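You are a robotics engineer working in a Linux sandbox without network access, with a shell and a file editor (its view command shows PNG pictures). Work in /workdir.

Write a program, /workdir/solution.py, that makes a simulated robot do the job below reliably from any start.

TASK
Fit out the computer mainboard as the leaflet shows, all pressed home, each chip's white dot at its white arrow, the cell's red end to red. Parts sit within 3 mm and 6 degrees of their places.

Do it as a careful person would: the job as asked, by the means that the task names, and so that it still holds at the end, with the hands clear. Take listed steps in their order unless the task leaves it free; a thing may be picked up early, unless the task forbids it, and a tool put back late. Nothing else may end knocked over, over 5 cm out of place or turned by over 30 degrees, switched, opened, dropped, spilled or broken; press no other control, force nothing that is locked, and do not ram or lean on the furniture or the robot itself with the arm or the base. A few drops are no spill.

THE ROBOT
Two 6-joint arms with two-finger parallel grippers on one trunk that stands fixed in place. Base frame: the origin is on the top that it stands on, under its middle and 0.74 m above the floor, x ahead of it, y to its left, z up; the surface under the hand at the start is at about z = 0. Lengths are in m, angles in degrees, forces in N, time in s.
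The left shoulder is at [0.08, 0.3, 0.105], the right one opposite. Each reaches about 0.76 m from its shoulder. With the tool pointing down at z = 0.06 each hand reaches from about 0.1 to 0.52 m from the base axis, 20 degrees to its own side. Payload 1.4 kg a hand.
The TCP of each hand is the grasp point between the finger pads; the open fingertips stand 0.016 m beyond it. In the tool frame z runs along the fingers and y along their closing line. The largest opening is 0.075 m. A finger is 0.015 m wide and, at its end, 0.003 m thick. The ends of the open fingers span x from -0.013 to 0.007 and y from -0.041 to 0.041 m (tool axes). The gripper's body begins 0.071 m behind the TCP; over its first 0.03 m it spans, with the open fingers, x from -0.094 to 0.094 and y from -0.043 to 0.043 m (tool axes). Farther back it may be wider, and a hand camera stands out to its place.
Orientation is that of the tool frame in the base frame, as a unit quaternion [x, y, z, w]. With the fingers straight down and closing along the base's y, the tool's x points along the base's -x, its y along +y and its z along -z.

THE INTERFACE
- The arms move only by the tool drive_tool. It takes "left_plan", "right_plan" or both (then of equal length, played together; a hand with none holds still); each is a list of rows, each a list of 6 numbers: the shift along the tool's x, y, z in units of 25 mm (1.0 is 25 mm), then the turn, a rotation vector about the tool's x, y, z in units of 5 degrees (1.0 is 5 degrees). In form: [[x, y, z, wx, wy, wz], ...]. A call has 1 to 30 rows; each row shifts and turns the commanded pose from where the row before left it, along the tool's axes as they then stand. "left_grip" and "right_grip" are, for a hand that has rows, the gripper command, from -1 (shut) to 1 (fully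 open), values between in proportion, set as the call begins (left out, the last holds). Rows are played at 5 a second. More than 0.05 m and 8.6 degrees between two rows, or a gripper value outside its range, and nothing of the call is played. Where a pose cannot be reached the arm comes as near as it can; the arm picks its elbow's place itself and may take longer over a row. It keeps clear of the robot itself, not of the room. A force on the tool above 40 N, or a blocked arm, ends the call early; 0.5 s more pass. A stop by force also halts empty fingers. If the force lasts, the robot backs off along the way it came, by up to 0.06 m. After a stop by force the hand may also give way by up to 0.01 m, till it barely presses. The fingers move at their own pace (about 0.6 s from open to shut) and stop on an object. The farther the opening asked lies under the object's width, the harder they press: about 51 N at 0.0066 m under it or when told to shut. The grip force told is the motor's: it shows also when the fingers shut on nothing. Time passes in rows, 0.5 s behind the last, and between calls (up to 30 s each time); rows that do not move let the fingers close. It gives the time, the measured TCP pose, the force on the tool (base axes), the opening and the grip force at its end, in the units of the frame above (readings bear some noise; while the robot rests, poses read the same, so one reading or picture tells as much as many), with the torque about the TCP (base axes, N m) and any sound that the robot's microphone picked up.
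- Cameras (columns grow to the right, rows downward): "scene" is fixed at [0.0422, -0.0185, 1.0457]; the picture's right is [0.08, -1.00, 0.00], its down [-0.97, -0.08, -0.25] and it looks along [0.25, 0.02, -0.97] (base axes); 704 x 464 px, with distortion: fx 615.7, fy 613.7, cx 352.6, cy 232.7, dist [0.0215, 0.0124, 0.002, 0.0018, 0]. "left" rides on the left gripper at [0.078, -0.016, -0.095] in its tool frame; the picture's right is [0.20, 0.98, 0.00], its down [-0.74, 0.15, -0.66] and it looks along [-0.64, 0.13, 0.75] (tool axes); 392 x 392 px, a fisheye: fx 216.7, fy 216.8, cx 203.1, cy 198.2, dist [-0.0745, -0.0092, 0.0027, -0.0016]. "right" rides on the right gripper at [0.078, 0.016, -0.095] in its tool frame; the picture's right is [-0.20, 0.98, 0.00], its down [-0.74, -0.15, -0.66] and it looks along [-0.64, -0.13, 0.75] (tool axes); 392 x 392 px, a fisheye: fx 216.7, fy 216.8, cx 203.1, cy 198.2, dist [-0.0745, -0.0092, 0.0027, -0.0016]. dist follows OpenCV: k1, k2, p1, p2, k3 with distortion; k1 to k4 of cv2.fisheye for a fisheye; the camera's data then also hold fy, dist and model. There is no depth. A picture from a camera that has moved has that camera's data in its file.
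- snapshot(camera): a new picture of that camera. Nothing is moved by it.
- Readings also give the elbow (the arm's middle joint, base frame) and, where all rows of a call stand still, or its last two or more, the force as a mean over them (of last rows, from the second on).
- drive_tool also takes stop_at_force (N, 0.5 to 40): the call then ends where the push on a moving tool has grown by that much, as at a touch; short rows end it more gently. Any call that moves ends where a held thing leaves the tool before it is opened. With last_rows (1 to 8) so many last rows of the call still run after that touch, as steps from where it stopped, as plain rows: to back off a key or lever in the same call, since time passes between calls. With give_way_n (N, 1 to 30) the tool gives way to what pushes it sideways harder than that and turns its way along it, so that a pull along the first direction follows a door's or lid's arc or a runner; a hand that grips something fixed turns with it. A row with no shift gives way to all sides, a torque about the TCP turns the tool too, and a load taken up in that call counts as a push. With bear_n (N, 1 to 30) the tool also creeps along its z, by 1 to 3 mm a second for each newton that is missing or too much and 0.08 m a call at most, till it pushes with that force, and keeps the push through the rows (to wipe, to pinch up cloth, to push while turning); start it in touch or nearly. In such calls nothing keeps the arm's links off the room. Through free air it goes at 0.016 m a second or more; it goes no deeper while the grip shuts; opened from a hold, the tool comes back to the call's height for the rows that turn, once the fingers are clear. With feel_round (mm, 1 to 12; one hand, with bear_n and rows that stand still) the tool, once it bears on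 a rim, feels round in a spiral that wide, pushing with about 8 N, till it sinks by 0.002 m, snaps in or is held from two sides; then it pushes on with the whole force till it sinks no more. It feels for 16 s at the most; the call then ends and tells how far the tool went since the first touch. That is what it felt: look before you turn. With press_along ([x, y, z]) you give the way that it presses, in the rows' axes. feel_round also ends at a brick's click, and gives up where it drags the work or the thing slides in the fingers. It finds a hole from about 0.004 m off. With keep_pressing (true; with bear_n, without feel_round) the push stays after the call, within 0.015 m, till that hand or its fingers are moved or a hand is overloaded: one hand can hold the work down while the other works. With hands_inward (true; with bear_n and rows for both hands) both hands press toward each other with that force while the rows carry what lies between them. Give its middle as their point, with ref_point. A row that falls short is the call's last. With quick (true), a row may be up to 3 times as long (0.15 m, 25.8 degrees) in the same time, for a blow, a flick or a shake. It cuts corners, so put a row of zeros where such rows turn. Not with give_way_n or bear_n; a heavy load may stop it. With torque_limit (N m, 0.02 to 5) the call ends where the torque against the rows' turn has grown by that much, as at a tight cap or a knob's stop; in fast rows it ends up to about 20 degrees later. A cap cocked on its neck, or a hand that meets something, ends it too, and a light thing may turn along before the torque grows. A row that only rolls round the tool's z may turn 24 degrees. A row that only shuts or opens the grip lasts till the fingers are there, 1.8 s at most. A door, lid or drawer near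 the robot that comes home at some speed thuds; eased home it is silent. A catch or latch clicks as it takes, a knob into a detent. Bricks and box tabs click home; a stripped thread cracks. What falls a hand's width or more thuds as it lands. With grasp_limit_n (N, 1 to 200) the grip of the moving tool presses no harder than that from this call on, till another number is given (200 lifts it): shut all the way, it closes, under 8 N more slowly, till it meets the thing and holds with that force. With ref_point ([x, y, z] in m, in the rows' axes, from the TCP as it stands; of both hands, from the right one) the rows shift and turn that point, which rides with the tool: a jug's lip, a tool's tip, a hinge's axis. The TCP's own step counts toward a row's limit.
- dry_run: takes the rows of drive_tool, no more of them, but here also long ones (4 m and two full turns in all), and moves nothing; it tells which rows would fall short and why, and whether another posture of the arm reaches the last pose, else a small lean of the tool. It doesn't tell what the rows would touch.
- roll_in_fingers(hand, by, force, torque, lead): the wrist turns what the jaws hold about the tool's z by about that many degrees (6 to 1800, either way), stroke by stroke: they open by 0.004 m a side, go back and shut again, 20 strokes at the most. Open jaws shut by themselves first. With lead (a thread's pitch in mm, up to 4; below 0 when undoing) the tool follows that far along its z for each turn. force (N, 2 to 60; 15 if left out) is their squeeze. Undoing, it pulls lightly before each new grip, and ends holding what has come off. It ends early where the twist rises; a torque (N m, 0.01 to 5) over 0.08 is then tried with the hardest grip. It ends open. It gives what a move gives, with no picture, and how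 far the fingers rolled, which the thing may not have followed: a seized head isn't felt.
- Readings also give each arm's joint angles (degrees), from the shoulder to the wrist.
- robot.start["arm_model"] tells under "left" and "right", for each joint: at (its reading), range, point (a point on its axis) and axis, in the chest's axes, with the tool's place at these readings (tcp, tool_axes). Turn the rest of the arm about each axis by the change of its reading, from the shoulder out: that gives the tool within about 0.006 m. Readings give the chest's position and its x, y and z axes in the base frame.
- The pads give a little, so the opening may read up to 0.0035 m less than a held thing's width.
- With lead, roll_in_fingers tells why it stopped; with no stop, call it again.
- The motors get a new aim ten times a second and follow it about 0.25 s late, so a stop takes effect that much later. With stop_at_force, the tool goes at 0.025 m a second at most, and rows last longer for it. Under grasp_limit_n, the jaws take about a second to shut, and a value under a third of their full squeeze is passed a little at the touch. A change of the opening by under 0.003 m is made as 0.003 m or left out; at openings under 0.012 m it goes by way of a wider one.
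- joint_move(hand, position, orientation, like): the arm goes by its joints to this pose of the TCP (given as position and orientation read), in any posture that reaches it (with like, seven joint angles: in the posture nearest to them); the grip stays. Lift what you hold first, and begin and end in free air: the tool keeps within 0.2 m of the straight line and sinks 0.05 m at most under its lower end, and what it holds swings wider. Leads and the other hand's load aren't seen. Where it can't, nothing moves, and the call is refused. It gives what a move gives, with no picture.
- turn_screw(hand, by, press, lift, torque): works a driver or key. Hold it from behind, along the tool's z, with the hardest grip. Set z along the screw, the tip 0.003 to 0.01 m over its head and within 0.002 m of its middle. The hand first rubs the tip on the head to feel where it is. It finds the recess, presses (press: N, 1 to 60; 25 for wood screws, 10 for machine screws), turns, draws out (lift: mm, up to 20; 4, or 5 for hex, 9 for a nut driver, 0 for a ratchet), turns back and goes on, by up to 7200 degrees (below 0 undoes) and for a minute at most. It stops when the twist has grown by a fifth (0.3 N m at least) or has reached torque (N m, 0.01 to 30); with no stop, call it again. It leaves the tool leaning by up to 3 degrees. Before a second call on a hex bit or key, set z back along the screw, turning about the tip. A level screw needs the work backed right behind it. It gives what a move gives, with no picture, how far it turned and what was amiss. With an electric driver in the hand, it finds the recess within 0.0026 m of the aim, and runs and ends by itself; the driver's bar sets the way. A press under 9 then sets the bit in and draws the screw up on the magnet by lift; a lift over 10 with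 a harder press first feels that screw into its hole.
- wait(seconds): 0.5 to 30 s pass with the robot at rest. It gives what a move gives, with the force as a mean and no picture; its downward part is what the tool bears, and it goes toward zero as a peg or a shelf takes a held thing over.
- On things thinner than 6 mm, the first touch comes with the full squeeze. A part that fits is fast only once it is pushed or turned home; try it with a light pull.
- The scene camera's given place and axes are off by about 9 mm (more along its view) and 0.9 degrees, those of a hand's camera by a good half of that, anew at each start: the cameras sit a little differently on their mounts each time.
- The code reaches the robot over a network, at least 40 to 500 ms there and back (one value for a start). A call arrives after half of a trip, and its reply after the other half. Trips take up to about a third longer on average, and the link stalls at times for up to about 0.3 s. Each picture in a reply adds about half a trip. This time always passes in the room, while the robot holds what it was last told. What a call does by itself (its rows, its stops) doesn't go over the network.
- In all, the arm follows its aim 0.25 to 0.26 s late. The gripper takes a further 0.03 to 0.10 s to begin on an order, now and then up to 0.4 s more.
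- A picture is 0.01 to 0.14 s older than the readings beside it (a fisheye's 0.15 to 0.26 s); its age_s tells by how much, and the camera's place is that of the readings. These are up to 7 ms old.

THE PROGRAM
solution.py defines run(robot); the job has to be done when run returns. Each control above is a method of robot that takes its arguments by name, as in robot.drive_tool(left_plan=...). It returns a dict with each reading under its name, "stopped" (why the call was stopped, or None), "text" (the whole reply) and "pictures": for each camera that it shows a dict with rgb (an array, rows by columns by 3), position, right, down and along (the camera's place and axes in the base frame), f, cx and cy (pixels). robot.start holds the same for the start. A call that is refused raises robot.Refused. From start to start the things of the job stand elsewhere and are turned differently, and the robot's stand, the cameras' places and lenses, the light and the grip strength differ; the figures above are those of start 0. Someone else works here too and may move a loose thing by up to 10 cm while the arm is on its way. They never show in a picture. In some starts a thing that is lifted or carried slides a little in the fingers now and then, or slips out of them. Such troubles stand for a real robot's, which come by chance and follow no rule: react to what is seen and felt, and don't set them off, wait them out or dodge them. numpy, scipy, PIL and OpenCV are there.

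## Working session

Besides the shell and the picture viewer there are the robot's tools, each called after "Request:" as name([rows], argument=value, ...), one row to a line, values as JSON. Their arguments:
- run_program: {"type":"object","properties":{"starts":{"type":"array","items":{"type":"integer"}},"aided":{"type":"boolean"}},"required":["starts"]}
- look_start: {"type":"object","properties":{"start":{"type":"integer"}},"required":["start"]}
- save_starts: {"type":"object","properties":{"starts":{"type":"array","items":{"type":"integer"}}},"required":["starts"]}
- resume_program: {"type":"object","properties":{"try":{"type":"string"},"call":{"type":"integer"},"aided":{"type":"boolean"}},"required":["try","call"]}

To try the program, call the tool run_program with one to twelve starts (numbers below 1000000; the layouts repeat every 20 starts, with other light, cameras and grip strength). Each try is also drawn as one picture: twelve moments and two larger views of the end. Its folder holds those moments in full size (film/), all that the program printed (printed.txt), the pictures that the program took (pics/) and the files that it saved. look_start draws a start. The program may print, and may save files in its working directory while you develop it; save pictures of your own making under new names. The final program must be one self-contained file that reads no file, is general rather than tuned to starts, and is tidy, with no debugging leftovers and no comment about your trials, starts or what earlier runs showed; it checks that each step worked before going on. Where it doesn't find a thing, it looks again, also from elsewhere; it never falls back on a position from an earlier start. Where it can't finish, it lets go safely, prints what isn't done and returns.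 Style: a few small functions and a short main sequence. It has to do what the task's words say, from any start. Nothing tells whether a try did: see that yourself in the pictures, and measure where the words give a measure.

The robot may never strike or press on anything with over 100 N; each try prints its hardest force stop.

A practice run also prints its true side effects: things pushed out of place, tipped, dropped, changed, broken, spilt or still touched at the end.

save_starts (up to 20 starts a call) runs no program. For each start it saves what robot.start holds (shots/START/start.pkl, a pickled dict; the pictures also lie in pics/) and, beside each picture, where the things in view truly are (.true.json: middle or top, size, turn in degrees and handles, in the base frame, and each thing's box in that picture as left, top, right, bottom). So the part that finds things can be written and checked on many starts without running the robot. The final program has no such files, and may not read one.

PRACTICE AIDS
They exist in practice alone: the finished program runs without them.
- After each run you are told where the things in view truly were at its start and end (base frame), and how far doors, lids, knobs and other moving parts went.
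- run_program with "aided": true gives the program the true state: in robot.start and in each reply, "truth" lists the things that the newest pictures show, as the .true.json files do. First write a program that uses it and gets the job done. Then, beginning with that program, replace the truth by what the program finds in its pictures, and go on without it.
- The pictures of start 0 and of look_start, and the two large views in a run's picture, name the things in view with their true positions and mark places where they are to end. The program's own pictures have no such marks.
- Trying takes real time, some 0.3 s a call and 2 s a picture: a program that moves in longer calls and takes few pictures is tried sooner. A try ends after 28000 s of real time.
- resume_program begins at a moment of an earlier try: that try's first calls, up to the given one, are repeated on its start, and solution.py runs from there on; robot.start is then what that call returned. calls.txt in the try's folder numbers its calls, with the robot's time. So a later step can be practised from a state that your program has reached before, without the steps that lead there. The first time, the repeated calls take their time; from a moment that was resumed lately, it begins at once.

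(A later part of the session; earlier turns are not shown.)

```bash
cd /workdir && cat src/d_arm.py src/e_plan.py
```

```text
# ---------------------------------------------------------------- arms

FINGER_POINTS = np.vstack([FINGERS[1].corners, Thing(FINGERS[1].solids[:1]).skin(300)[0], FINGERS[1].skin(120)[0],
                           FINGERS[1].samples[abs(FINGERS[1].samples[:, 2] - 16) < 0.1, :3]])
BODY = Thing([box(96, 55, (-135, -69), HAND, 16), disc(-44, 0, (-270, -135), 60, HAND, 25)])
BODY_POINTS = np.vstack([BODY.corners, BODY.samples[:, :3], BODY.skin(300)[0]])


def hand_room(Ts, opening, things, load=np.zeros((0, 3)), most=8.0):
    """For each tool pose, how far hand and load stay clear of the things, less a margin that grows up the hand."""
    points = np.vstack([(FINGER_POINTS + [0, opening / 2, 0]) * [1, side, 1] for side in (-1, 1)] + [BODY_POINTS, load])
    gaps = gap(carry(Ts, points).reshape(-1, 3), things, most).reshape(len(Ts), -1)
    return np.where(gaps < most, gaps - np.clip(0.06 * (TIP - points[:, 2]), 0, 5), most).min(1)


def upright(x, y, z, yaw, lean=0):
    """The tool pointing down, turned by yaw and leaning about its closing line."""
    return pose(x, y, z, rz=yaw) @ pose(ry=180 + lean)


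def pose_from(place, turn):
    T = np.eye(4)
    T[:3, :3], T[:3, 3] = turn.as_matrix(), np.multiply(place, 1000)
    return T


class Arm:
    """An arm whose joint offsets, wrist error, stand and base-joint play are learnt from each picture."""

    JITTER = spread_of(0.5, 0.5, 0.5, 0.2, 0.2, 0.2)
    STAND_DOUBT = spread_of(*[0] * 12, 10, 10, 2, 0.4, 0.4, 2, 0)
    STIFFNESS = np.array([1.4, 1.4, 1.4, 0.175, 0.175, 0.175])  # N m per degree

    def __init__(self, robot, side, scene):
        self.robot, self.side, self.scene, self.sign = robot, side, scene, 1 if side == 'left' else -1
        model, chest = robot.start['arm_model'][side], robot.start['chest position']
        self.used = np.flatnonzero(np.any(model['axis'], axis=1))
        self.zero, self.limits, axes, points = (np.array(model[k], float)[self.used] for k in ('at', 'range', 'axis', 'point'))
        self.axes, self.points = axes / norm(axes, axis=1, keepdims=True), (points + chest) * 1000
        self.tool = pose_from(np.add(model['tcp'], chest), Rotation.from_matrix(np.transpose(model['tool_axes'])))
        self.stand, self.errors, self.local = pose(), np.r_[np.zeros(18), -0.12], pose()
        self.doubt = spread_of(*[1.5] * 6, 2, 2, 2, 0.4, 0.4, 0.4, 0, 0, 2, 0, 0, 0, 0.04) + self.STAND_DOUBT
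        self.joints, self.play, self.tint, self.trunk = self.zero, 0, np.zeros(3), Thing(trunk_shape(-self.sign))
        self.part, self.held, self.width = None, None, 0
        self.note(robot.start)
        self.aim = self.parked = self.joints
        picture = robot.start['pictures'][side]
        turn = Rotation.from_matrix(np.transpose([picture[k] for k in ('right', 'down', 'along')]))
        self.mount = inv(self.chain(self.joints)[0]) @ pose_from(picture['position'], turn)

    def chain(self, joints):
        """The tool's pose as the motors tell it, and its Jacobian in the tool's axes."""
        links = poses(np.c_[np.zeros((6, 3)), self.axes * (joints - self.zero)[:, None]])
        links[:, :3, 3] = self.points - np.einsum('nij,nj->ni', links[:, :3, :3], self.points)
        for i in range(1, 6):
            links[i] = links[i - 1] @ links[i]
        T = links[5] @ self.tool
        axes = np.einsum('nij,nj->ni', links[:, :3, :3], self.axes)
        levers = T[:3, 3] - np.einsum('nij,nj->ni', links[:, :3, :3], self.points) - links[:, :3, 3]
        return T, np.c_[np.radians(np.cross(axes, levers)) @ T[:3, :3], axes @ T[:3, :3]].T

    def solve(self, T, joints):
        """Joint angles for a pose as the motors tell it, or None."""
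        for _ in range(16):
            reached, jacobian = self.chain(joints)
            miss = step(reached, T)
            if abs(miss).max() < 0.005:
                return np.r_[joints[:5], (joints[5] + 180) % 360 - 180]
            change = np.linalg.solve(jacobian.T @ jacobian + 1e-4 * np.eye(6), jacobian.T @ miss)
            joints = joints + change * min(1, 40 / abs(change).max())
        return None

    def slack(self, errors):
        return errors[:6] + np.r_[errors[18] * self.play, np.zeros(5)]

    def model(self, joints, errors):
        return poses(errors[12:18]) @ self.stand @ self.chain(joints + self.slack(errors))[0] @ poses(errors[6:12])

    @property
    def T(self):
        """Where the tool truly is."""
        return self.model(self.joints, self.errors) @ self.local

    def allows(self, joints, margin=0.0):
        return joints is not None and (abs(joints - self.limits.mean(1)) < np.ptp(self.limits, axis=1) / 2 - margin).all()

    def joints_for(self, T, margin=0.5):
        """The readings at which the tool truly has the pose T, or None where that is out of reach."""
        told = inv(poses(self.errors[12:18]) @ self.stand) @ T @ inv(poses(self.errors[6:12]) @ self.local)
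        swing = np.degrees(np.arctan2(*(told[1::-1, 3] - self.points[0, 1::-1])))
        roll = (swing - np.degrees(np.arctan2(-told[0, 1], told[1, 1])) + 180) % 360 - 180
        if abs(roll) > 150 or norm(told[:2, 3] - self.points[0, :2]) > 680:
            return None
        joints = self.solve(told, np.array([swing, 25, 78, 77, 90, roll]))
        if joints is not None:
            joints = joints - self.slack(self.errors)
        return joints if self.allows(joints, margin) else None

    def push(self, joints, point, force):
        """How far the command must lead the joints for a point of the tool to press straight down with the force."""
        T, jacobian = self.chain(joints + self.errors[:6])
        down = -force * T[2, :3]
        return (np.degrees(down) @ jacobian[:3] + np.cross(point, down) @ jacobian[3:]) / 1000 / self.STIFFNESS

    def surroundings(self, but=None):
        return self.scene.known(but) + [self.trunk.at(self.stand)]

    def note(self, reply):
        """Take in a reply's readings."""
        read = pose_from(reply[self.side + '_position'], Rotation.from_quat(reply[self.side + '_orientation']))
        told = np.array(reply[self.side + '_joint angles'])[self.used]
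        joints = self.solve(read, told)
        joints = told if joints is None else joints
        self.play, self.joints = np.clip(self.play + (joints[0] - self.joints[0]) / 0.15, -1, 1), joints
        self.opening, self.text = reply[self.side + '_opening'] * 1000, reply['text']

    def drive(self, *stops, opening=None, pace=35, rest=2):
        """Move the command through these joint angles and let it rest; a stop on the way is trouble."""
        stops = [self.aim] + [np.clip(joints, self.limits[:, 0] + 0.3, self.limits[:, 1] - 0.3) for joints in stops]
        angles = [self.aim]
        for first, last in zip(stops, stops[1:]):
            whole = step(self.chain(first)[0], self.chain(last)[0])
            n = np.ceil(max(norm(whole[:3]) / pace, norm(whole[3:]) / 7.8, abs(last - first).max() / 12))
            angles += list(np.linspace(first, last, int(n) + 1)[1:])
        path = [self.chain(joints)[0] for joints in angles]
        rows = [(step(A, B) / [25, 25, 25, 5, 5, 5]).round(6).tolist() for A, B in zip(path, path[1:])] + [[0] * 6] * rest
        grip = {} if opening is None else {self.side + '_grip': float(np.clip(opening / 37.5 - 1, -1, 1))}
        for i in range(0, len(rows), 30):
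            try:
                reply = self.robot.drive_tool(**{self.side + '_plan': rows[i:i + 30]}, **grip)
            except self.robot.Refused as refusal:
                self.aim = angles[min(i, len(angles) - 1)]
                raise Trouble(f'a move was refused ({refusal})')
            self.note(reply)
            if reply['stopped'] or 'out of reach' in self.text:
                self.aim = self.joints
                raise Trouble(f'the {self.side} arm was stopped ({reply["stopped"]})')
        self.aim = stops[-1]

    def goal(self, T):
        joints = self.joints_for(T)
        if joints is None:
            raise Trouble(f'out of the {self.side} arm\'s reach')
        return joints

    def go(self, T, **options):
        """A short move to the pose T."""
        self.drive(self.goal(T), **options)

    def rise(self, height, **options):
        """Go straight up, or where the arm can't do that, tip it back at the shoulder."""
        joints = self.joints_for(pose(z=height) @ self.T)
        self.drive(self.joints - [0, height / 6, 0, 0, 0, 0] if joints is None else joints, **options)

    def settle(self, T, within, tries):
        """Work the tool to the pose T against the joints' friction; `within` is given in the board's axes."""
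        for _ in range(tries):
            miss = step(self.T, T).reshape(2, 3) @ self.T[:3, :3].T
            if (abs(miss.ravel()) < within).all():
                return
            goal = self.goal(T)
            self.drive(goal + np.clip(self.aim - self.joints, -1.5, 1.5), rest=1)

    def travel(self, goal, opening=None):
        """A long move to these joint angles, by the lowest way that keeps clear of everything."""
        (first, _), (last, _) = self.chain(self.joints), self.chain(goal)
        whole = step(first, last)
        n = int(max(norm(whole[:3]) / 32, norm(whole[3:]) / 7, abs(goal - self.joints)[5] / 7)) + 2
        bent, straight = np.linspace(self.joints, goal, n), []
        for joints, place in zip(bent, np.linspace(first[:3, 3], last[:3, 3], n)):
            T = self.chain(joints)[0]
            T[:3, 3] = place
            straight.append(self.solve(T, joints))
        ways = [np.array(straight), bent] if all(self.allows(joints) for joints in straight) else [bent]
        load = carry(self.held, self.part.corners) if self.part else np.zeros((0, 3))
        width = self.opening if opening is None else opening
        best, least = None, np.inf
        for lift, way in product((0, 4, 8, 13, 20), ways):
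            if lift < least:
                way = way - [0, lift, 0, 0, 0, 0]
                Ts = np.array([self.model(joints, self.errors) for a, b in zip(way, way[1:])
                               for joints in np.linspace(a, b, 3, endpoint=False)])
                cost = lift + 2 * np.maximum(7 - hand_room(Ts, width, self.surroundings(), load, 12.0), 0).sum()
                best, least = (way, cost) if cost < least else (best, least)
        self.drive(*best, goal, opening=opening, pace=42)

    def put(self, view):
        """Give a view the hand's present pose."""
        T = self.T
        view.T, view.tint = T @ self.mount, self.tint
        view.hand = hand_at(T, self.opening) + [self.trunk.at(self.stand)] + ([self.part.at(T @ self.held)] if self.part else [])
        return view

    def snap(self):
        return self.put(View(self.robot.snapshot(camera=self.side)['pictures'][self.side]))

    def learn(self, view):
        """Learn from the known things in a view where the hand truly is; tells the share and number of edges that fit."""
        self.local = pose()
        guess = self.T
        slopes = np.transpose([step(guess, self.model(self.joints, self.errors + 0.01 * e)) for e in np.eye(19)]) / 0.01
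        spread = slopes @ self.doubt @ slopes.T + self.JITTER
        off, left, fit, count = align([self.put(view)], self.scene.landmarks(), self.scene.known(), guess, spread,
                                      np.trace(spread) > 6)
        if fit > 0.4:
            gain = self.doubt @ slopes.T @ inv(spread)
            self.errors = self.errors - gain @ off
            self.doubt = self.doubt - gain @ (spread - left) @ gain.T
            self.local = inv(self.T) @ guess @ inv(poses(off))
        return fit, count

    def look(self, view=None):
        """Take a picture and learn from it. Where it fits badly, see whether the mat lies elsewhere."""
        view, before = view or self.snap(), dict(vars(self))
        view.fit, count = self.learn(view)
        if view.fit < 0.5:
            first = dict(vars(self))
            vars(self).update(before)
            shift, _ = find_kit([self.put(view)], (0, 0), 100, (0,))
            self.stand, self.doubt = inv(shift) @ self.stand, self.doubt + self.STAND_DOUBT
            fit, more = self.learn(view)
            if fit > 0.5 and more > 1.25 * count + 40:
                view.fit = fit
            else:
                vars(self).update(first)
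        if view.fit > 0.4:
            self.tint = tint_of(self.put(view), self.scene.known())
        return self.put(view)

    def fit_fingers(self, view):
        """Set the camera's place on the hand by where the fingers show."""
        hand, view.hand = view.hand, []
        off, _, fit, _ = align([view], hand[:2], self.scene.known() + hand, self.T, spread_of(4, 4, 4, 0.1, 0.1, 0.1), True)
        if fit > 0.3:
            self.mount = inv(poses(off)) @ self.mount
        return fit > 0.3


# ---------------------------------------------------------------- parts, and how to take hold of them

# A pair of faces to pinch: their middle, the tool's yaw (0: closing along y), the width, and how far beyond
# that middle the fingertips go at best and at least.
Faces = namedtuple('Faces', 'middle yaw width deepest shallowest')
Grip = namedtuple('Grip', 'T width cost')  # the tool's pose in the part's axes
HALF_TURN, HOVER, GAPE = pose(rz=180), 35, 10
ON_REST, LOOSE = spread_of(1.2, 1.2, 0.1, 0.1, 0.1, 1.2), spread_of(2, 2, 1.5, 2.5, 2.5, 2.5)
# how the mat's rests and racks hold a part of each kind
RESTS = {'chip': [pose(x, y, 28.8) for x, y in ((30, 232.3), (-40, 320.3), (-110, 320.3), (-40, 232.3),
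                                                (30, 320.3), (100, 232.3), (100, 320.3), (-110, 232.3))],
         'memory': [pose(-1 - 39.08 * i, -255.7, 14, ry=-3.57) @ pose(z=21) for i in range(4)],
         'fuse': [pose(118.3, -320.9, 27.3)], 'cell': [pose(114.7, -235.5, 26.9)]}


class Part(Thing):
    """A thing to be fitted at one of its homes, from where it is clear of its socket `rise` mm higher up."""

    def __init__(self, name, kind, solids, homes, rise, faces, needs=None):
        super().__init__(solids)
        self.name, self.kind, self.homes, self.rise, self.faces, self.needs = name, kind, homes, rise, faces, needs
        self.looks, self.done, self.last, self.spread, self.views = Looks(self, 400), False, None, None, []

    def lay(self, T, spread=None):
        """Note where it lies; a spread says that this is measured well enough for gripping."""
        if self.kind in ('cell', 'fuse') and abs(T[2, 1]) < 0.8:
            T = T @ pose(ry=np.degrees(np.arctan2(T[2, 0], T[2, 2])))
        self.T, self.last, self.spread = T, T, spread

    @property
    def pivot(self):
        return pose(*carry(self.last, self.middle[None])[0])


class Scene:
    """All that is known to be on the table."""

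    def __init__(self):
        self.fixed, self.arms = [Thing(shape(), pose()) for shape in (board_shape, bench_shape, room_shape)], []
        self.rng = np.random.default_rng(0)
        self.parts = [Part(name, 'chip', chip_shape(length, width, *paint), [pose(x, y, 37)], 4.2,
                           [Faces((0, 0, -2), 90, 2 * width + 2.2, 1.6, 0), Faces((0, 0, -2.2), 0, 2 * length, 1.6, 0)])
                      for name, (x, y, length, width, *paint) in CHIPS.items()]
        self.parts += [Part(f'memory module {i + 1}', 'memory', memory_shape(), [pose(x, -95, 49)], 5.6,
                            [Faces((-1.25, 0, -7), 90, 3.8, 3, -1)]) for i, x in enumerate(MEMORY_SLOTS)]
        fuse, sink = pose(-50, -23, 35), pose(48, 30, 51)
        self.parts += [
            Part('fuse', 'fuse', fuse_shape(), [fuse, fuse @ HALF_TURN], 5, [Faces((0, 0, 0), 90, 5.4, 3, 1.2)]),
            Part('cell', 'cell', cell_shape(), [pose(52.1, -68.1, 38.2)], 9.2,
                 [Faces((0, 0, 0), 0, 24, -2, -3.7), Faces((0, 0, 0), 90, 14.6, 3, 1.4)]),
            Part('modulator', 'can', modulator_shape(), [pose(54.2, -119.3, 51.6)], 5,
                 [Faces((0, 0, -9.5), 0, 43.4, 3, -3), Faces((0, 6, -9.5), 90, 27.5, 3, -3)]),
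            Part('heat sink', 'sink', sink_shape(), [sink, sink @ HALF_TURN], 4.5,
                 [Faces((0, 0, -7), 90, 19.2, 3, -2), Faces((0, 0, -14), 0, 57, 3, 0), Faces((0, 0, -4.5), 0, 51.8, 3, -3)],
                 needs=self.parts[1])]

    def known(self, but=None):
        return self.fixed + [part for part in self.parts if part.T is not None and part is not but]

    def landmarks(self):
        return self.fixed + [part for part in self.parts if part.T is not None and part.spread is not None]


def slant(T):
    """How far a tool's pose is from pointing straight down."""
    return np.degrees(np.arccos(np.clip(-T[2, 2], -1, 1)))


def grips_on(part, T):
    """The grips from above on a part at the pose T, each as a row from deep to shallow."""
    for (rank, faces), flip, lean in product(enumerate(part.faces), (0, 180), range(-176, 184, 8)):
        G = pose(*faces.middle) @ upright(0, 0, 0, faces.yaw + flip, lean)
        if slant(T @ G) < 50:
            yield [Grip(G @ pose(z=depth - TIP), faces.width, 12 * rank + 0.5 * slant(T @ G) + 3 * (faces.deepest - depth))
                   for depth in np.arange(faces.deepest, faces.shallowest - 0.1, -0.8)]


def reaches(arm, T, grip, pressing=False):
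    """Whether the arm can hold a part at the pose T and above it, with some joint travel to spare."""
    joints = arm.joints_for(T @ grip.T, 3)
    if joints is None or pressing and not arm.allows(joints + arm.push(joints, inv(grip.T)[:3, 3], 25), 0.5):
        return False
    return arm.joints_for(pose(z=20) @ T @ grip.T, 1.5) is not None


def has_room(arm, part, T, grip):
    """Whether the hand can come down on a part at the pose T and shut without meeting anything else."""
    things, H = arm.surroundings(part), T @ grip.T
    way = np.array([approach(H, by) for by in (0, 10, 22)])
    return (hand_room(way[:1], grip.width, things, most=6.0)[0] > 0.8
            and hand_room(way[:1], grip.width + 4, [part.at(T)], most=6.0)[0] > 0
            and hand_room(way, grip.width + GAPE, things, most=6.0).min() > 0.8)


def approach(H, by):
    """The tool's pose H drawn back upward, in the plane of the finger pads."""
    up = H[2, :3] * [1, 0, 1]
    return H @ pose(*by * up / norm(up))


def deepest_grip(arm, part, row, places):
    return next((grip for grip in row if all(has_room(arm, part, T, grip) for T in places)), None)


def direct_plans(arms, part, T):
    """The ways to take a part from the pose T straight home, as arm, grip and home; the better ones first."""
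    options = [(row[0].cost + slant(home @ row[0].T), row, home) for row in grips_on(part, T) for home in part.homes
               if slant(home @ row[0].T) < 41]
    for (cost, row, home), arm in product(sorted(options, key=lambda option: option[0]), arms):
        if reaches(arm, home, row[0], True) and reaches(arm, T, row[0]):
            grip = deepest_grip(arm, part, row, (T, home))
            if grip:
                yield cost + grip.cost - row[0].cost, arm, grip, home


def topple(T):
    """0 for a part that is upright, 1 on its side, 2 upside down."""
    return int(T[2, 2] < 0.6) + int(T[2, 2] < -0.6)


def takings(arms, part, T):
    """The arms and rows of grips by which a part can be taken from the pose T."""
    for row, arm in product(sorted(grips_on(part, T), key=lambda row: row[0].cost), arms):
        if reaches(arm, T, row[0]) and has_room(arm, part, T, row[-1]):
            yield arm, row


def leads_on(arms, part, T):
    """Whether a part at the pose T can go straight home or, if it lies toppled, be turned up further."""
    if topple(T):
        return any(slant(part.homes[0] @ row[0].T) < 90 * topple(T) - 28 for _, row in takings(arms, part, T))
    return any(direct_plans(arms, part, T))


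def free_spots(arm, part, face):
    """Poses, on the given face and with any yaw, in which the part can lie on bare mat or table; near ones first."""
    rng, n = arm.scene.rng, 2000
    lying_so = face @ pose(*-part.middle)
    corners = carry(lying_so, part.corners)
    footprint = np.array(list(product(np.linspace(-1, 1, 9), np.linspace(-1, 1, 9), [0]))) * (abs(corners).max(0) + 11)
    spots = poses(np.c_[rng.uniform((-215, -380), (125, 380), (n, 2)), np.zeros((n, 3)), rng.uniform(-180, 180, n)])
    heights = skyline(arm.surroundings(part))(carry(spots, footprint))
    spots[:, 2, 3] = heights.max(1) - corners[:, 2].min()
    spots = spots[(np.ptp(heights, axis=1) < 0.5) & (heights.max(1) < MAT_TOP + 1)]
    return spots[np.argsort(norm(spots[:, :2, 3] - part.last[:2, 3] / 2, axis=1) - 6 * spots[:, 2, 3])] @ lying_so


def tipped(part, spot, grip, by):
    """The part's pose over a spot, tipped about the closing line so that the tool leans less."""
    axis = pose(*part.middle - grip.T[:3, 3]) @ grip.T
    T = min((spot @ about(axis, [0, 0, 0, 0, way * by, 0]) for way in (-1, 1)), key=lambda T: slant(T @ grip.T))
    return pose(z=carry(spot, part.corners)[:, 2].min() - carry(T, part.corners)[:, 2].min()) @ T


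def staging_plans(arms, part):
    """Ways to set a part down so that the job can go on from there: arm, grip and pose."""
    rows, now = list(takings(arms, part, part.T)), topple(part.T)
    onward = [(face, by) for by in (0, 12, 24) for face in FACES if topple(face) < max(now, 1)]
    for (face, by), (arm, row) in product(onward + [(face, 0) for face in FACES if 0 < topple(face) == now], rows):
        if slant(tipped(part, face, row[0], by) @ row[0].T) < 42:
            spots = [(spot, tipped(part, spot, row[0], by)) for spot in free_spots(arm, part, face)[:80]]
            for spot, T in [(spot, T) for spot, T in spots if reaches(arm, T, row[0])][:12]:
                grip = deepest_grip(arm, part, row, (part.T, T))
                if grip and leads_on(arms, part, spot):
                    yield arm, grip, T


def plan(arms, part):
    """The arm, the grip, and the pose to bring the part to: its home, or else a spot on the way there."""
    direct = [way for _, way in zip(range(4), direct_plans(arms, part, part.T))]
    way = min(direct, key=lambda way: way[0])[1:] if direct else next(staging_plans(arms, part), None)
    if way is None:
        raise Trouble('no way to take hold of it')
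    return way
```

```bash
cd /workdir && cat src/f_job.py dev/wrap.py dev/run.py dev/presses.py dev/tr.sh
```

```text
# ---------------------------------------------------------------- looking around

def park(arm):
    if abs(arm.aim - arm.parked).max() > 0.5:
        arm.travel(arm.parked)


def bring(arm, joints, opening=None):
    """Move an arm a long way, after the other one has made room."""
    for other in arm.scene.arms:
        if other is not arm:
            park(other)
    arm.travel(joints, opening)


def go_to_see(arms, target, height, yaw=0):
    """Hold a hand that high over the target, turned by about that yaw from its reach; gives the arm, or None."""
    ways = [(arm, target[:2] - carry(arm.stand, arm.points)[0, :2]) for arm in arms]
    for lean, turn, (arm, way) in product((0, -12, 12, -24, -36), (0, 25, -25, 50, -50), sorted(ways, key=lambda w: norm(w[1]))):
        T = upright(*target, np.degrees(np.arctan2(way[1], way[0])) + yaw + turn, lean) @ pose(-12, 0, -height)
        joints = arm.joints_for(T, 3)
        if joints is not None and hand_room(T[None], 75, arm.surroundings(), most=16.0)[0] > 9:
            bring(arm, joints, 75)
            return arm
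    return None


def views_of(arms, sights):
    """Pictures of the sights, each given as x, y, z, the hand's height above that and its yaw."""
    arms_there = (go_to_see(arms, np.array(sight[:3], float), *sight[3:]) for sight in sights)
    return [arm.look() for arm in arms_there if arm]


def quality_of(part, Ts, views, scene):
    """How well the colours in the views bear out each of these poses of a part, from -1 to 1."""
    return part.looks.quality(np.array(Ts), views, [evidence(view, part.looks.colours, scene.known(part)) for view in views])


def find_board(scene):
    """Find the mat from where the arms stand, then let each arm learn its errors over the board."""
    for lift, swing in ((0, 0), (10, 0), (10, 20)):
        for arm in scene.arms:
            arm.drive(arm.parked + [arm.sign * swing, -lift, 0, 0, 0, 0], opening=75)
        kit, quality = find_kit([arm.snap() for arm in scene.arms], (360, 0), 200, (0,))
        if quality > 0.15:
            break
    else:
        raise Trouble('the board is not in sight')
    for arm in scene.arms:
        arm.stand = inv(kit)
    for arm in scene.arms:
        for x, y in ((0, 200), (-40, 240), (40, 180)):
            if go_to_see([arm], np.array([x, arm.sign * y, MAT_TOP]), 105) and arm.fit_fingers(arm.snap()):
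                break
        views = views_of([arm], [(0, arm.sign * 95, BOARD_TOP, 85, 0), (-15, arm.sign * 75, BOARD_TOP, 62, -60 * arm.sign)])
        if max([view.fit for view in views], default=0) < 0.45:
            raise Trouble('the board is not recognised')


def heed_dot(chip, views):
    """Turn a chip's pose round if the pictures show its dot at the other end."""
    chip.views = chip.views + views
    if chip.kind == 'chip' and dot_lead(chip, chip.views) < -1.5:
        chip.lay(chip.T @ HALF_TURN, chip.spread)


def sort_out(scene, kind, views):
    """Tell which of the parts of a kind lies on which rest, and which way round."""
    parts, rests = [part for part in scene.parts if part.kind == kind], np.array(RESTS[kind])
    for part in parts:
        part.T = None
    fits = np.array([quality_of(part, [*rests, *rests @ HALF_TURN], views, scene).reshape(2, -1) for part in parts])
    for i, j in zip(*linear_sum_assignment(fits.max(1), maximize=True)):
        if fits[i, :, j].max() > 0.1:
            turned = kind != 'chip' and fits[i, 1, j] > fits[i, 0, j] + 0.05
            parts[i].lay(rests[j] @ HALF_TURN if turned else rests[j], ON_REST)
            heed_dot(parts[i], views)


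def survey(scene):
    """Find the board, what lies on the rests beside it, and roughly where the other parts lie."""
    for kind, rests in RESTS.items():
        for part, rest in zip([part for part in scene.parts if part.kind == kind], rests):
            part.lay(rest, ON_REST)
    find_board(scene)
    right = views_of(scene.arms[1:], [(x, y, MAT_TOP, 95, yaw) for x, y, yaw in (
        (-150, -130, 0), (-130, -250, 0), (-70, -360, 0), (10, -260, 0), (60, -370, 0), (125, -280, 0))])
    left = views_of(scene.arms[:1], [(x, y, 28, 75, 0) for x, y in ((55, 270), (-25, 300), (-85, 270))])
    for kind in RESTS:
        sort_out(scene, kind, left if kind == 'chip' else right)
    for part in scene.parts:
        if part.kind not in RESTS:
            T, quality = lying(part, part.looks, right, scene.known(), np.array([0, -270]), 220)
            if quality > 0.15:
                part.lay(T)


def inspect(scene, part, T):
    """Look closely from three sides at what may be the part; tells whether it is."""
    before, middle = part.last, carry(T, part.middle[None])[0]
    part.lay(T)
    views = views_of(scene.arms, [(*middle, 68, yaw) for yaw in (-60, 0, 60)])
    T, quality = lying(part, part.looks, views, scene.known(part), middle, 30)
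    if part.kind == 'chip' and before is not None and T[:3, 1] @ before[:3, 1] < 0:
        T = T @ HALF_TURN
    part.lay(T)
    off, _, fit, _ = align(views, [part], scene.known(), part.pivot, LOOSE)
    if quality < 0.25 or fit < 0.35:
        part.T, part.last = None, before
        return False
    part.lay(about(part.pivot, off) @ T, LOOSE)
    part.views = []
    heed_dot(part, views)
    return True


def hunt(scene, part):
    """Find a part: first where it was last seen, then farther and farther from there."""
    if part.T is not None and inspect(scene, part, part.T):
        return
    near = [] if part.last is None else [part.last[:2, 3]]
    places = np.array(list(product((-160, -30, 100), range(-375, 400, 125))), float)
    tried = []
    for place in near + sorted(places, key=lambda place: norm(place - (near[0] if near else (0, -300)))):
        views = views_of(scene.arms, [(*place, MAT_TOP, 105, 0)])
        if views:
            T, quality = lying(part, part.looks, views, scene.known(), place, 105)
            if quality > 0.25 and all(norm(T[:3, 3] - other) > 20 for other in tried):
                tried.append(T[:3, 3])
                if inspect(scene, part, T):
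                    return
    raise Trouble('it is nowhere to be seen')


# ---------------------------------------------------------------- handling

def hover(arm, H, opening=None):
    """Bring the tool to a safe height over the pose H."""
    height = next((height for height in (HOVER, 27) if arm.joints_for(approach(H, height), 1.5) is not None), 20)
    bring(arm, arm.goal(approach(H, height)), opening)


def recheck(arm, part, planned):
    """Look at a part that is about to be gripped, and correct its pose."""
    view = arm.look()
    off = align([view], [part], arm.scene.known(), part.pivot, part.spread)[0]
    part.lay(about(part.pivot, off) @ part.T, part.spread)
    if quality_of(part, [part.T], [view], arm.scene)[0] < 0.05:
        part.T = None
        raise Trouble('it no longer lies where it was seen')
    heed_dot(part, [view])
    if norm(carry(part.T, part.corners) - carry(planned, part.corners), axis=1).max() > 5:
        raise Trouble('it lies otherwise than it seemed')


def holds(arm, width):
    return max(width - 4, 1) < arm.opening < width + 1


def pick(arm, part, grip):
    planned = part.T
    hover(arm, part.T @ grip.T, max(45, grip.width + GAPE))
    recheck(arm, part, planned)
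    arm.go(approach(part.T @ grip.T, 16), opening=grip.width + GAPE)
    recheck(arm, part, planned)
    H = part.T @ grip.T
    arm.settle(approach(H, 6), (1.2, 1.2, 2, 2, 2, 2), 3)
    arm.settle(H, (0.9, 0.9, 0.5, 2, 2, 1.5), 7)
    arm.drive(opening=0, rest=4)
    arm.part, arm.width, part.T = part, grip.width, None
    arm.held = poses(step(arm.T, H) * [1, 0, 1, 0, 1, 0]) @ inv(grip.T)
    if not holds(arm, grip.width):
        release(arm)
        raise Trouble('the fingers missed it')
    arm.rise(HOVER)


def release(arm):
    part, arm.part = arm.part, None
    part.lay(arm.T @ arm.held)
    arm.drive(opening=max(arm.width, arm.opening) + GAPE - 1, rest=3)
    arm.rise(30)


def look_at_load(arm):
    """Learn where the hand is, and how the part sits in its fingers."""
    part, scene = arm.part, arm.scene
    if not holds(arm, arm.width):
        arm.part, part.last = None, pose(*(part.last[:3, 3] + arm.T[:3, 3]) / 2) @ pose(*-part.last[:3, 3]) @ part.last
        raise Trouble('it slipped out of the fingers')
    view = copy(arm.look())
    *view.hand, load = view.hand
    pads = arm.T @ pose(z=TIP - 4)
    firm, slid = (align([view], [load], scene.known() + [load], pads, spread, rough)
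                  for spread, rough in ((spread_of(0.7, 0.4, 0.6, 0.4, 1.2, 0.5), False), (spread_of(3, 0.4, 2, 0.4, 6, 0.5), True)))
    off, _, fit, _ = slid if slid[3] > 1.2 * firm[3] + 4 else firm
    if fit > 0.3:
        arm.held = inv(arm.T) @ about(pads, off) @ load.T


def press(arm, T):
    """Lower the held part to the pose T and press it straight down, harder and harder till it snaps in."""
    arm.drive(arm.goal(T @ inv(arm.held)) + arm.aim - arm.joints, pace=3, rest=1)
    start, snapped = arm.aim, 'snap' in arm.text
    for force in (9, 18, 27):
        arm.drive(start + arm.push(arm.joints, arm.held[:3, 3], force), pace=4)
        snapped |= 'snap' in arm.text
        if snapped and force > 10:
            break
    arm.drive(arm.joints, pace=10, rest=1)
    return snapped


def insert(arm, part, home):
    def over(height, x=0, y=0):
        return pose(x, y, height) @ home @ inv(arm.held)

    hover(arm, over(0))
    for nudge in ((0, 0), (0, 0), (1, 0), (-1, 0), (0, 1.2), (0, -1.2)):
        arm.go(over(part.rise + 10))
        look_at_load(arm)
        arm.settle(over(part.rise + 4), (1, 1, 1.5, 1.5, 1.5, 1), 3)
        look_at_load(arm)
        arm.settle(over(part.rise + 1.8, *nudge), (0.35, 0.45, 1.2, 1, 1, 0.5), 9)
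        if press(arm, pose(*nudge, 1) @ home):
            break
    else:
        raise Trouble('it does not snap in')
    release(arm)
    part.lay(home)
    if quality_of(part, [home], [arm.look()], arm.scene)[0] < -0.15:
        part.T = None
        raise Trouble('it is not in its place')
    part.done, part.spread = True, ON_REST


def put_down(arm, T):
    hover(arm, T @ inv(arm.held))
    look_at_load(arm)
    arm.go(pose(z=10) @ T @ inv(arm.held))
    arm.settle(pose(z=5) @ T @ inv(arm.held), (0.7, 0.7, 1.5, 2, 2, 1), 4)
    arm.settle(pose(z=0.8) @ T @ inv(arm.held), (1, 1, 0.8, 3, 3, 3), 4)
    release(arm)


def back_off(arm, origin):
    """After trouble: lift the hand, and lay back what it still holds."""
    try:
        arm.rise(15)
        if arm.part:
            put_down(arm, origin)
    except Trouble:
        if arm.part:
            release(arm)


def advance(scene, part):
    """Bring a part home, or a step nearer to it."""
    if part.T is None or part.spread is None:
        hunt(scene, part)
    origin, (arm, grip, target) = part.T, plan(scene.arms, part)
    try:
        pick(arm, part, grip)
        if any(target is home for home in part.homes):
            insert(arm, part, target)
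        else:
            put_down(arm, target)
    except Trouble:
        back_off(arm, origin)
        raise


def attempt(subject, action, *arguments):
    """Tells whether the action went without trouble."""
    try:
        action(*arguments)
        return True
    except Trouble as trouble:
        print(f'{subject}: {trouble}')
        return False


def run(robot):
    scene = Scene()
    scene.arms = [Arm(robot, side, scene) for side in ('left', 'right')]
    if attempt('survey', survey, scene):
        for part in scene.parts * 2:
            for _ in range(5):
                if not part.done and (part.needs is None or part.needs.done):
                    attempt(part.name, advance, scene, part)
    for arm in scene.arms:
        attempt('parking', park, arm)
    missing = [part.name for part in scene.parts if not part.done]
    print('Not fitted: ' + ', '.join(missing) if missing else 'All parts are fitted.')


# ======== development logging
import pickle, time, traceback
np.set_printoptions(precision=2, suppress=True, linewidth=200)
LOG, VIEWS, EVENTS, STATE = [], [], [], dict(tag='', truth={}, t=0)
_F = open('trace.txt', 'w')
def say(*a):
    print('[%d %.0fs]' % (len(LOG), STATE['t']), *a, file=_F, flush=True)
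class Rec:
    def __init__(s, robot): s.robot = robot; s.start = robot.start; s.Refused = robot.Refused
    def __getattr__(s, name):
        def call(**kw):
            r = getattr(s.robot, name)(**kw); LOG.append((name, kw, {k: v for k, v in r.items() if k != 'pictures'})); STATE['t'] = r.get('time', STATE['t'])
            x = extra_text(r)
            if x and name != 'snapshot': say('   TEXT', x[:200])
            return r
        return call
def extra_text(r):
    return ' | '.join(l for l in r['text'].split('\n') if l and not l.startswith(('time', 'left_', 'right_', 'chest', 'left joints', 'right joints', 'stops so far')))
def hook(owner, name):
    def deco(f):
        g = globals() if owner is None else None
        old = g[name] if g else getattr(owner, name)
        new = lambda *a, **k: f(old, *a, **k)
        if g: g[name] = new
        else: setattr(owner, name, new)
    return deco
def brief(T): return '(%.1f %.1f %.1f yaw %.0f tilt %.0f)' % (*T[:3, 3], np.degrees(np.arctan2(-T[0, 1], T[1, 1])), np.degrees(np.arccos(min(1, abs(T[2, 2])))) if T[2, 2] < -0.5 and 0 else np.degrees(np.arccos(np.clip(T[2, 2], -1, 1))))
def world_miss(A, B): return (step(A, B).reshape(2, 3) @ A[:3, :3].T).ravel()
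@hook(Arm, 'look')
def _(old, arm, view=None):
    T, st, t = arm.T, arm.stand, time.process_time(); v = old(arm, view)
    say('  look %d %s' % (len(VIEWS), arm.side[0]), arm.T[:3, 3].round(), 'corr', world_miss(T, arm.T).round(1), 'fit %.2f' % v.fit, 'RESTAND' + brief(arm.stand @ inv(st)) if arm.stand is not st else '', 'cpu %.1f' % (time.process_time() - t))
    VIEWS.append(dict(rgb=v.rgb.astype(np.uint8), T=v.T, tool=arm.T, open=arm.opening, fit=v.fit, count=0, tag=STATE['tag'], f=v.focal, c=v.centre, bend=v.bend, tint=v.tint, side=arm.side, call=len(LOG), stand=arm.stand,
                      parts={p.name: p.T for p in arm.scene.parts}, load=(arm.part.name, arm.held) if arm.part else None, joints=arm.joints))
    return v
@hook(Arm, 'settle')
def _(old, arm, T, within, tries):
    n = len(LOG); r = old(arm, T, within, tries); say('  settle n=%d' % (len(LOG) - n), world_miss(T, arm.T), 'lag', arm.aim - arm.joints); return r
@hook(Arm, 'fit_fingers')
def _(old, arm, view):
    m = arm.mount; r = old(arm, view); say('fingers', r, (arm.mount @ inv(m))[:3, 3]); return r
@hook(Arm, 'drive')
def _(old, arm, *a, **k):
    try: return old(arm, *a, **k)
    finally:
        if STATE.get('press') is not None:
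            r = LOG[-1][2]; say('   press', world_miss(STATE['press'], arm.T @ arm.held), 'F', np.array(r.get(arm.side + '_mean force', r[arm.side + '_ft_force'])).round(1), 'o %.1f' % arm.opening)
@hook(None, 'press')
def _(old, arm, T):
    STATE['press'] = pose(z=-1) @ T
    try: return old(arm, T)
    finally: STATE['press'] = None
@hook(None, 'look_at_load')
def _(old, arm):
    h = arm.held; STATE['al'] = []; old(arm); say('  in hand', step(pose(), pose(z=4 - TIP) @ arm.held @ inv(h) @ pose(z=TIP - 4)), STATE['al'][-2:], 'o %.1f' % arm.opening)
@hook(None, 'align')
def _(old, *a, **k):
    r = old(*a, **k); STATE.setdefault('al', []).append('%.2f/%d' % r[2:]); return r
@hook(None, 'recheck')
def _(old, arm, part, planned):
    T = part.T
    try: old(arm, part, planned)
    finally: say('  recheck', world_miss(T, part.last), STATE['al'][-1], 'q', STATE.get('q'))
@hook(None, 'quality_of')
def _(old, part, Ts, *a):
    r = STATE['q'] = old(part, Ts, *a)
    if len(Ts) > 1 or part.spread is None: say('  quality', part.name, r)
    return r
@hook(None, 'lying')
def _(old, part, *a):
    t = time.process_time(); r = old(part, *a); say('  lying', part.name, brief(r[0] @ pose(*part.middle)), 'q %.2f cpu %.1f' % (r[1], time.process_time() - t)); return r
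@hook(None, 'inspect')
def _(old, scene, part, T):
    r = old(scene, part, T); say(' inspect', r, STATE['al'][-1], brief(part.T @ pose(*part.middle)) if r else ''); return r
@hook(None, 'dot_lead')
def _(old, chip, views):
    r = old(chip, views)
    if abs(r) < 30: say('  dot', chip.name, '%.1f' % r)
    return r
@hook(None, 'find_kit')
def _(old, *a):
    r = old(*a); say('  kit', brief(r[0]), '%.2f' % r[1]); return r
@hook(None, 'plan')
def _(old, arms, part):
    t = time.process_time(); arm, g, T = r = old(arms, part)
    say('PLAN', part.name, arm.side, 'from', brief(part.T), 'to', brief(T), 'w %.0f slant %.0f/%.0f yaw %.0f tip %.1f cpu %.1f' % (g.width, slant(part.T @ g.T), slant(T @ g.T), np.degrees(np.arctan2(-(T @ g.T)[0, 1], (T @ g.T)[1, 1])), (g.T @ [0, 0, TIP, 1])[2], time.process_time() - t)); return r
@hook(None, 'pick')
def _(old, arm, part, grip):
    try: old(arm, part, grip)
    finally: say(' picked o %.1f' % arm.opening)
@hook(None, 'attempt')
def _(old, subject, action, *a):
    STATE['tag'] = subject; say('=====', subject)
    def inner(*b):
        try: action(*b)
        except Trouble as e: say('TROUBLE', e); raise Trouble('%s [%d]' % (e, len(LOG)))
    return old(subject, inner, *a)
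@hook(None, 'run')
def _(old, robot):
    try: old(Rec(robot))
    except Exception: print(traceback.format_exc()[-1500:])
    finally:
        print('calls', len(LOG), 'looks', len(VIEWS), 'time %.0f cpu %.0f' % (STATE['t'], time.process_time()), 'presses', sum('   press' in l and 0 for l in []))
        pickle.dump((LOG, VIEWS), open('log.pkl', 'wb'))
exec(open('/workdir/dev/lib.py').read())
_load('e_plan','f_job')
class Run:
    def __init__(s,name):
        s.d=glob.glob('/workdir/runs/'+name)[0]; s.LOG,s.V=pickle.load(open(s.d+'/log.pkl','rb'))
        s.files=sorted([f for f in glob.glob(s.d+'/pics/*.png') if not f.split('/')[-1].startswith('000_')],key=lambda f:int(f.split('/')[-1].split('_')[0]))
        s.nsnap=np.cumsum([l[0]=='snapshot' for l in s.LOG]); s.scene=SCENE; s.P={p.name:p for p in SCENE.parts}
    def view(s,i):
        d=s.V[i]; v=View.__new__(View); v.rgb=cv2.imread(s.files[s.nsnap[d['call']-1]-1])[...,::-1].astype(np.float32)
        v.T,v.focal,v.centre,v.bend,v.tint,v.fit,v.d=d['T'],d['f'],d['c'],d['bend'],d['tint'],d['fit'],d
        v.hand=hand_at(d['tool'],d['open'])+[Thing(trunk_shape(-1 if d['side']=='left' else 1),d['stand'])]
        if d['load']: v.hand.append(s.P[d['load'][0]].at(d['tool']@d['load'][1]))
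        return v
    def set(s,i):
        for n,T in s.V[i]['parts'].items(): s.P[n].T=T; s.P[n].last=T
    def between(s,a,b): return [i for i,d in enumerate(s.V) if a<=d['call']<=b]
SCENE=Scene()
import sys,re,glob
for run in sys.argv[1:]:
  for d in sorted(glob.glob('runs/'+run+'*')):
    print('##',d); name='';cur=[];pick='';last='';hand=''
    def flush():
        global cur
        if cur: print('  %-14s'%name[:14],' '.join(cur))
        cur=[]
    for l in open(d+'/trace.txt'):
        n=l.split()[0][1:]
        m=re.search(r'===== (.*)',l)
        if m: flush(); name=m.group(1); continue
        v=re.findall(r'-?\d+\.?\d*',l.split(']',1)[1])
        if 'settle' in l:
            flush(); last='n%s(%s %s %s)'%tuple([v[0]]+['%.1f'%float(a) for a in v[1:4]])
        elif 'picked' in l: print('  %-14s'%name[:14],'[%s] PICK'%n,last,'o',v[0])
        elif '   press' in l:
            if not cur: cur=['  [%s]'%n,last,'at(%.1f %.1f)'%(float(v[0]),float(v[1]))]
            cur.append('%.1f@%.0f'%(float(v[2]),float(v[8])))
        elif 'heard' in l: cur.append(l.split('heard:')[1].strip().upper()[:12])
        elif 'TROUBLE' in l and 'nowhere' not in l and 'no way' not in l and 'stopped (None' not in l: flush(); print('  !!',l.strip()[:80])
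    flush()
# sh dev/tr.sh RUN FROM TO : trace lines between two call numbers
awk -v a=$2 -v b=$3 '{n=substr($1,2)+0; if(n>=a&&n<=b) print}' runs/$1/trace.txt | sed -E 's/ cpu [0-9.]+//; s/ [0-9]+s\]/]/; s/  +/ /g; s/\[ /[/g; s/ \]/]/g' | cut -c1-170
```

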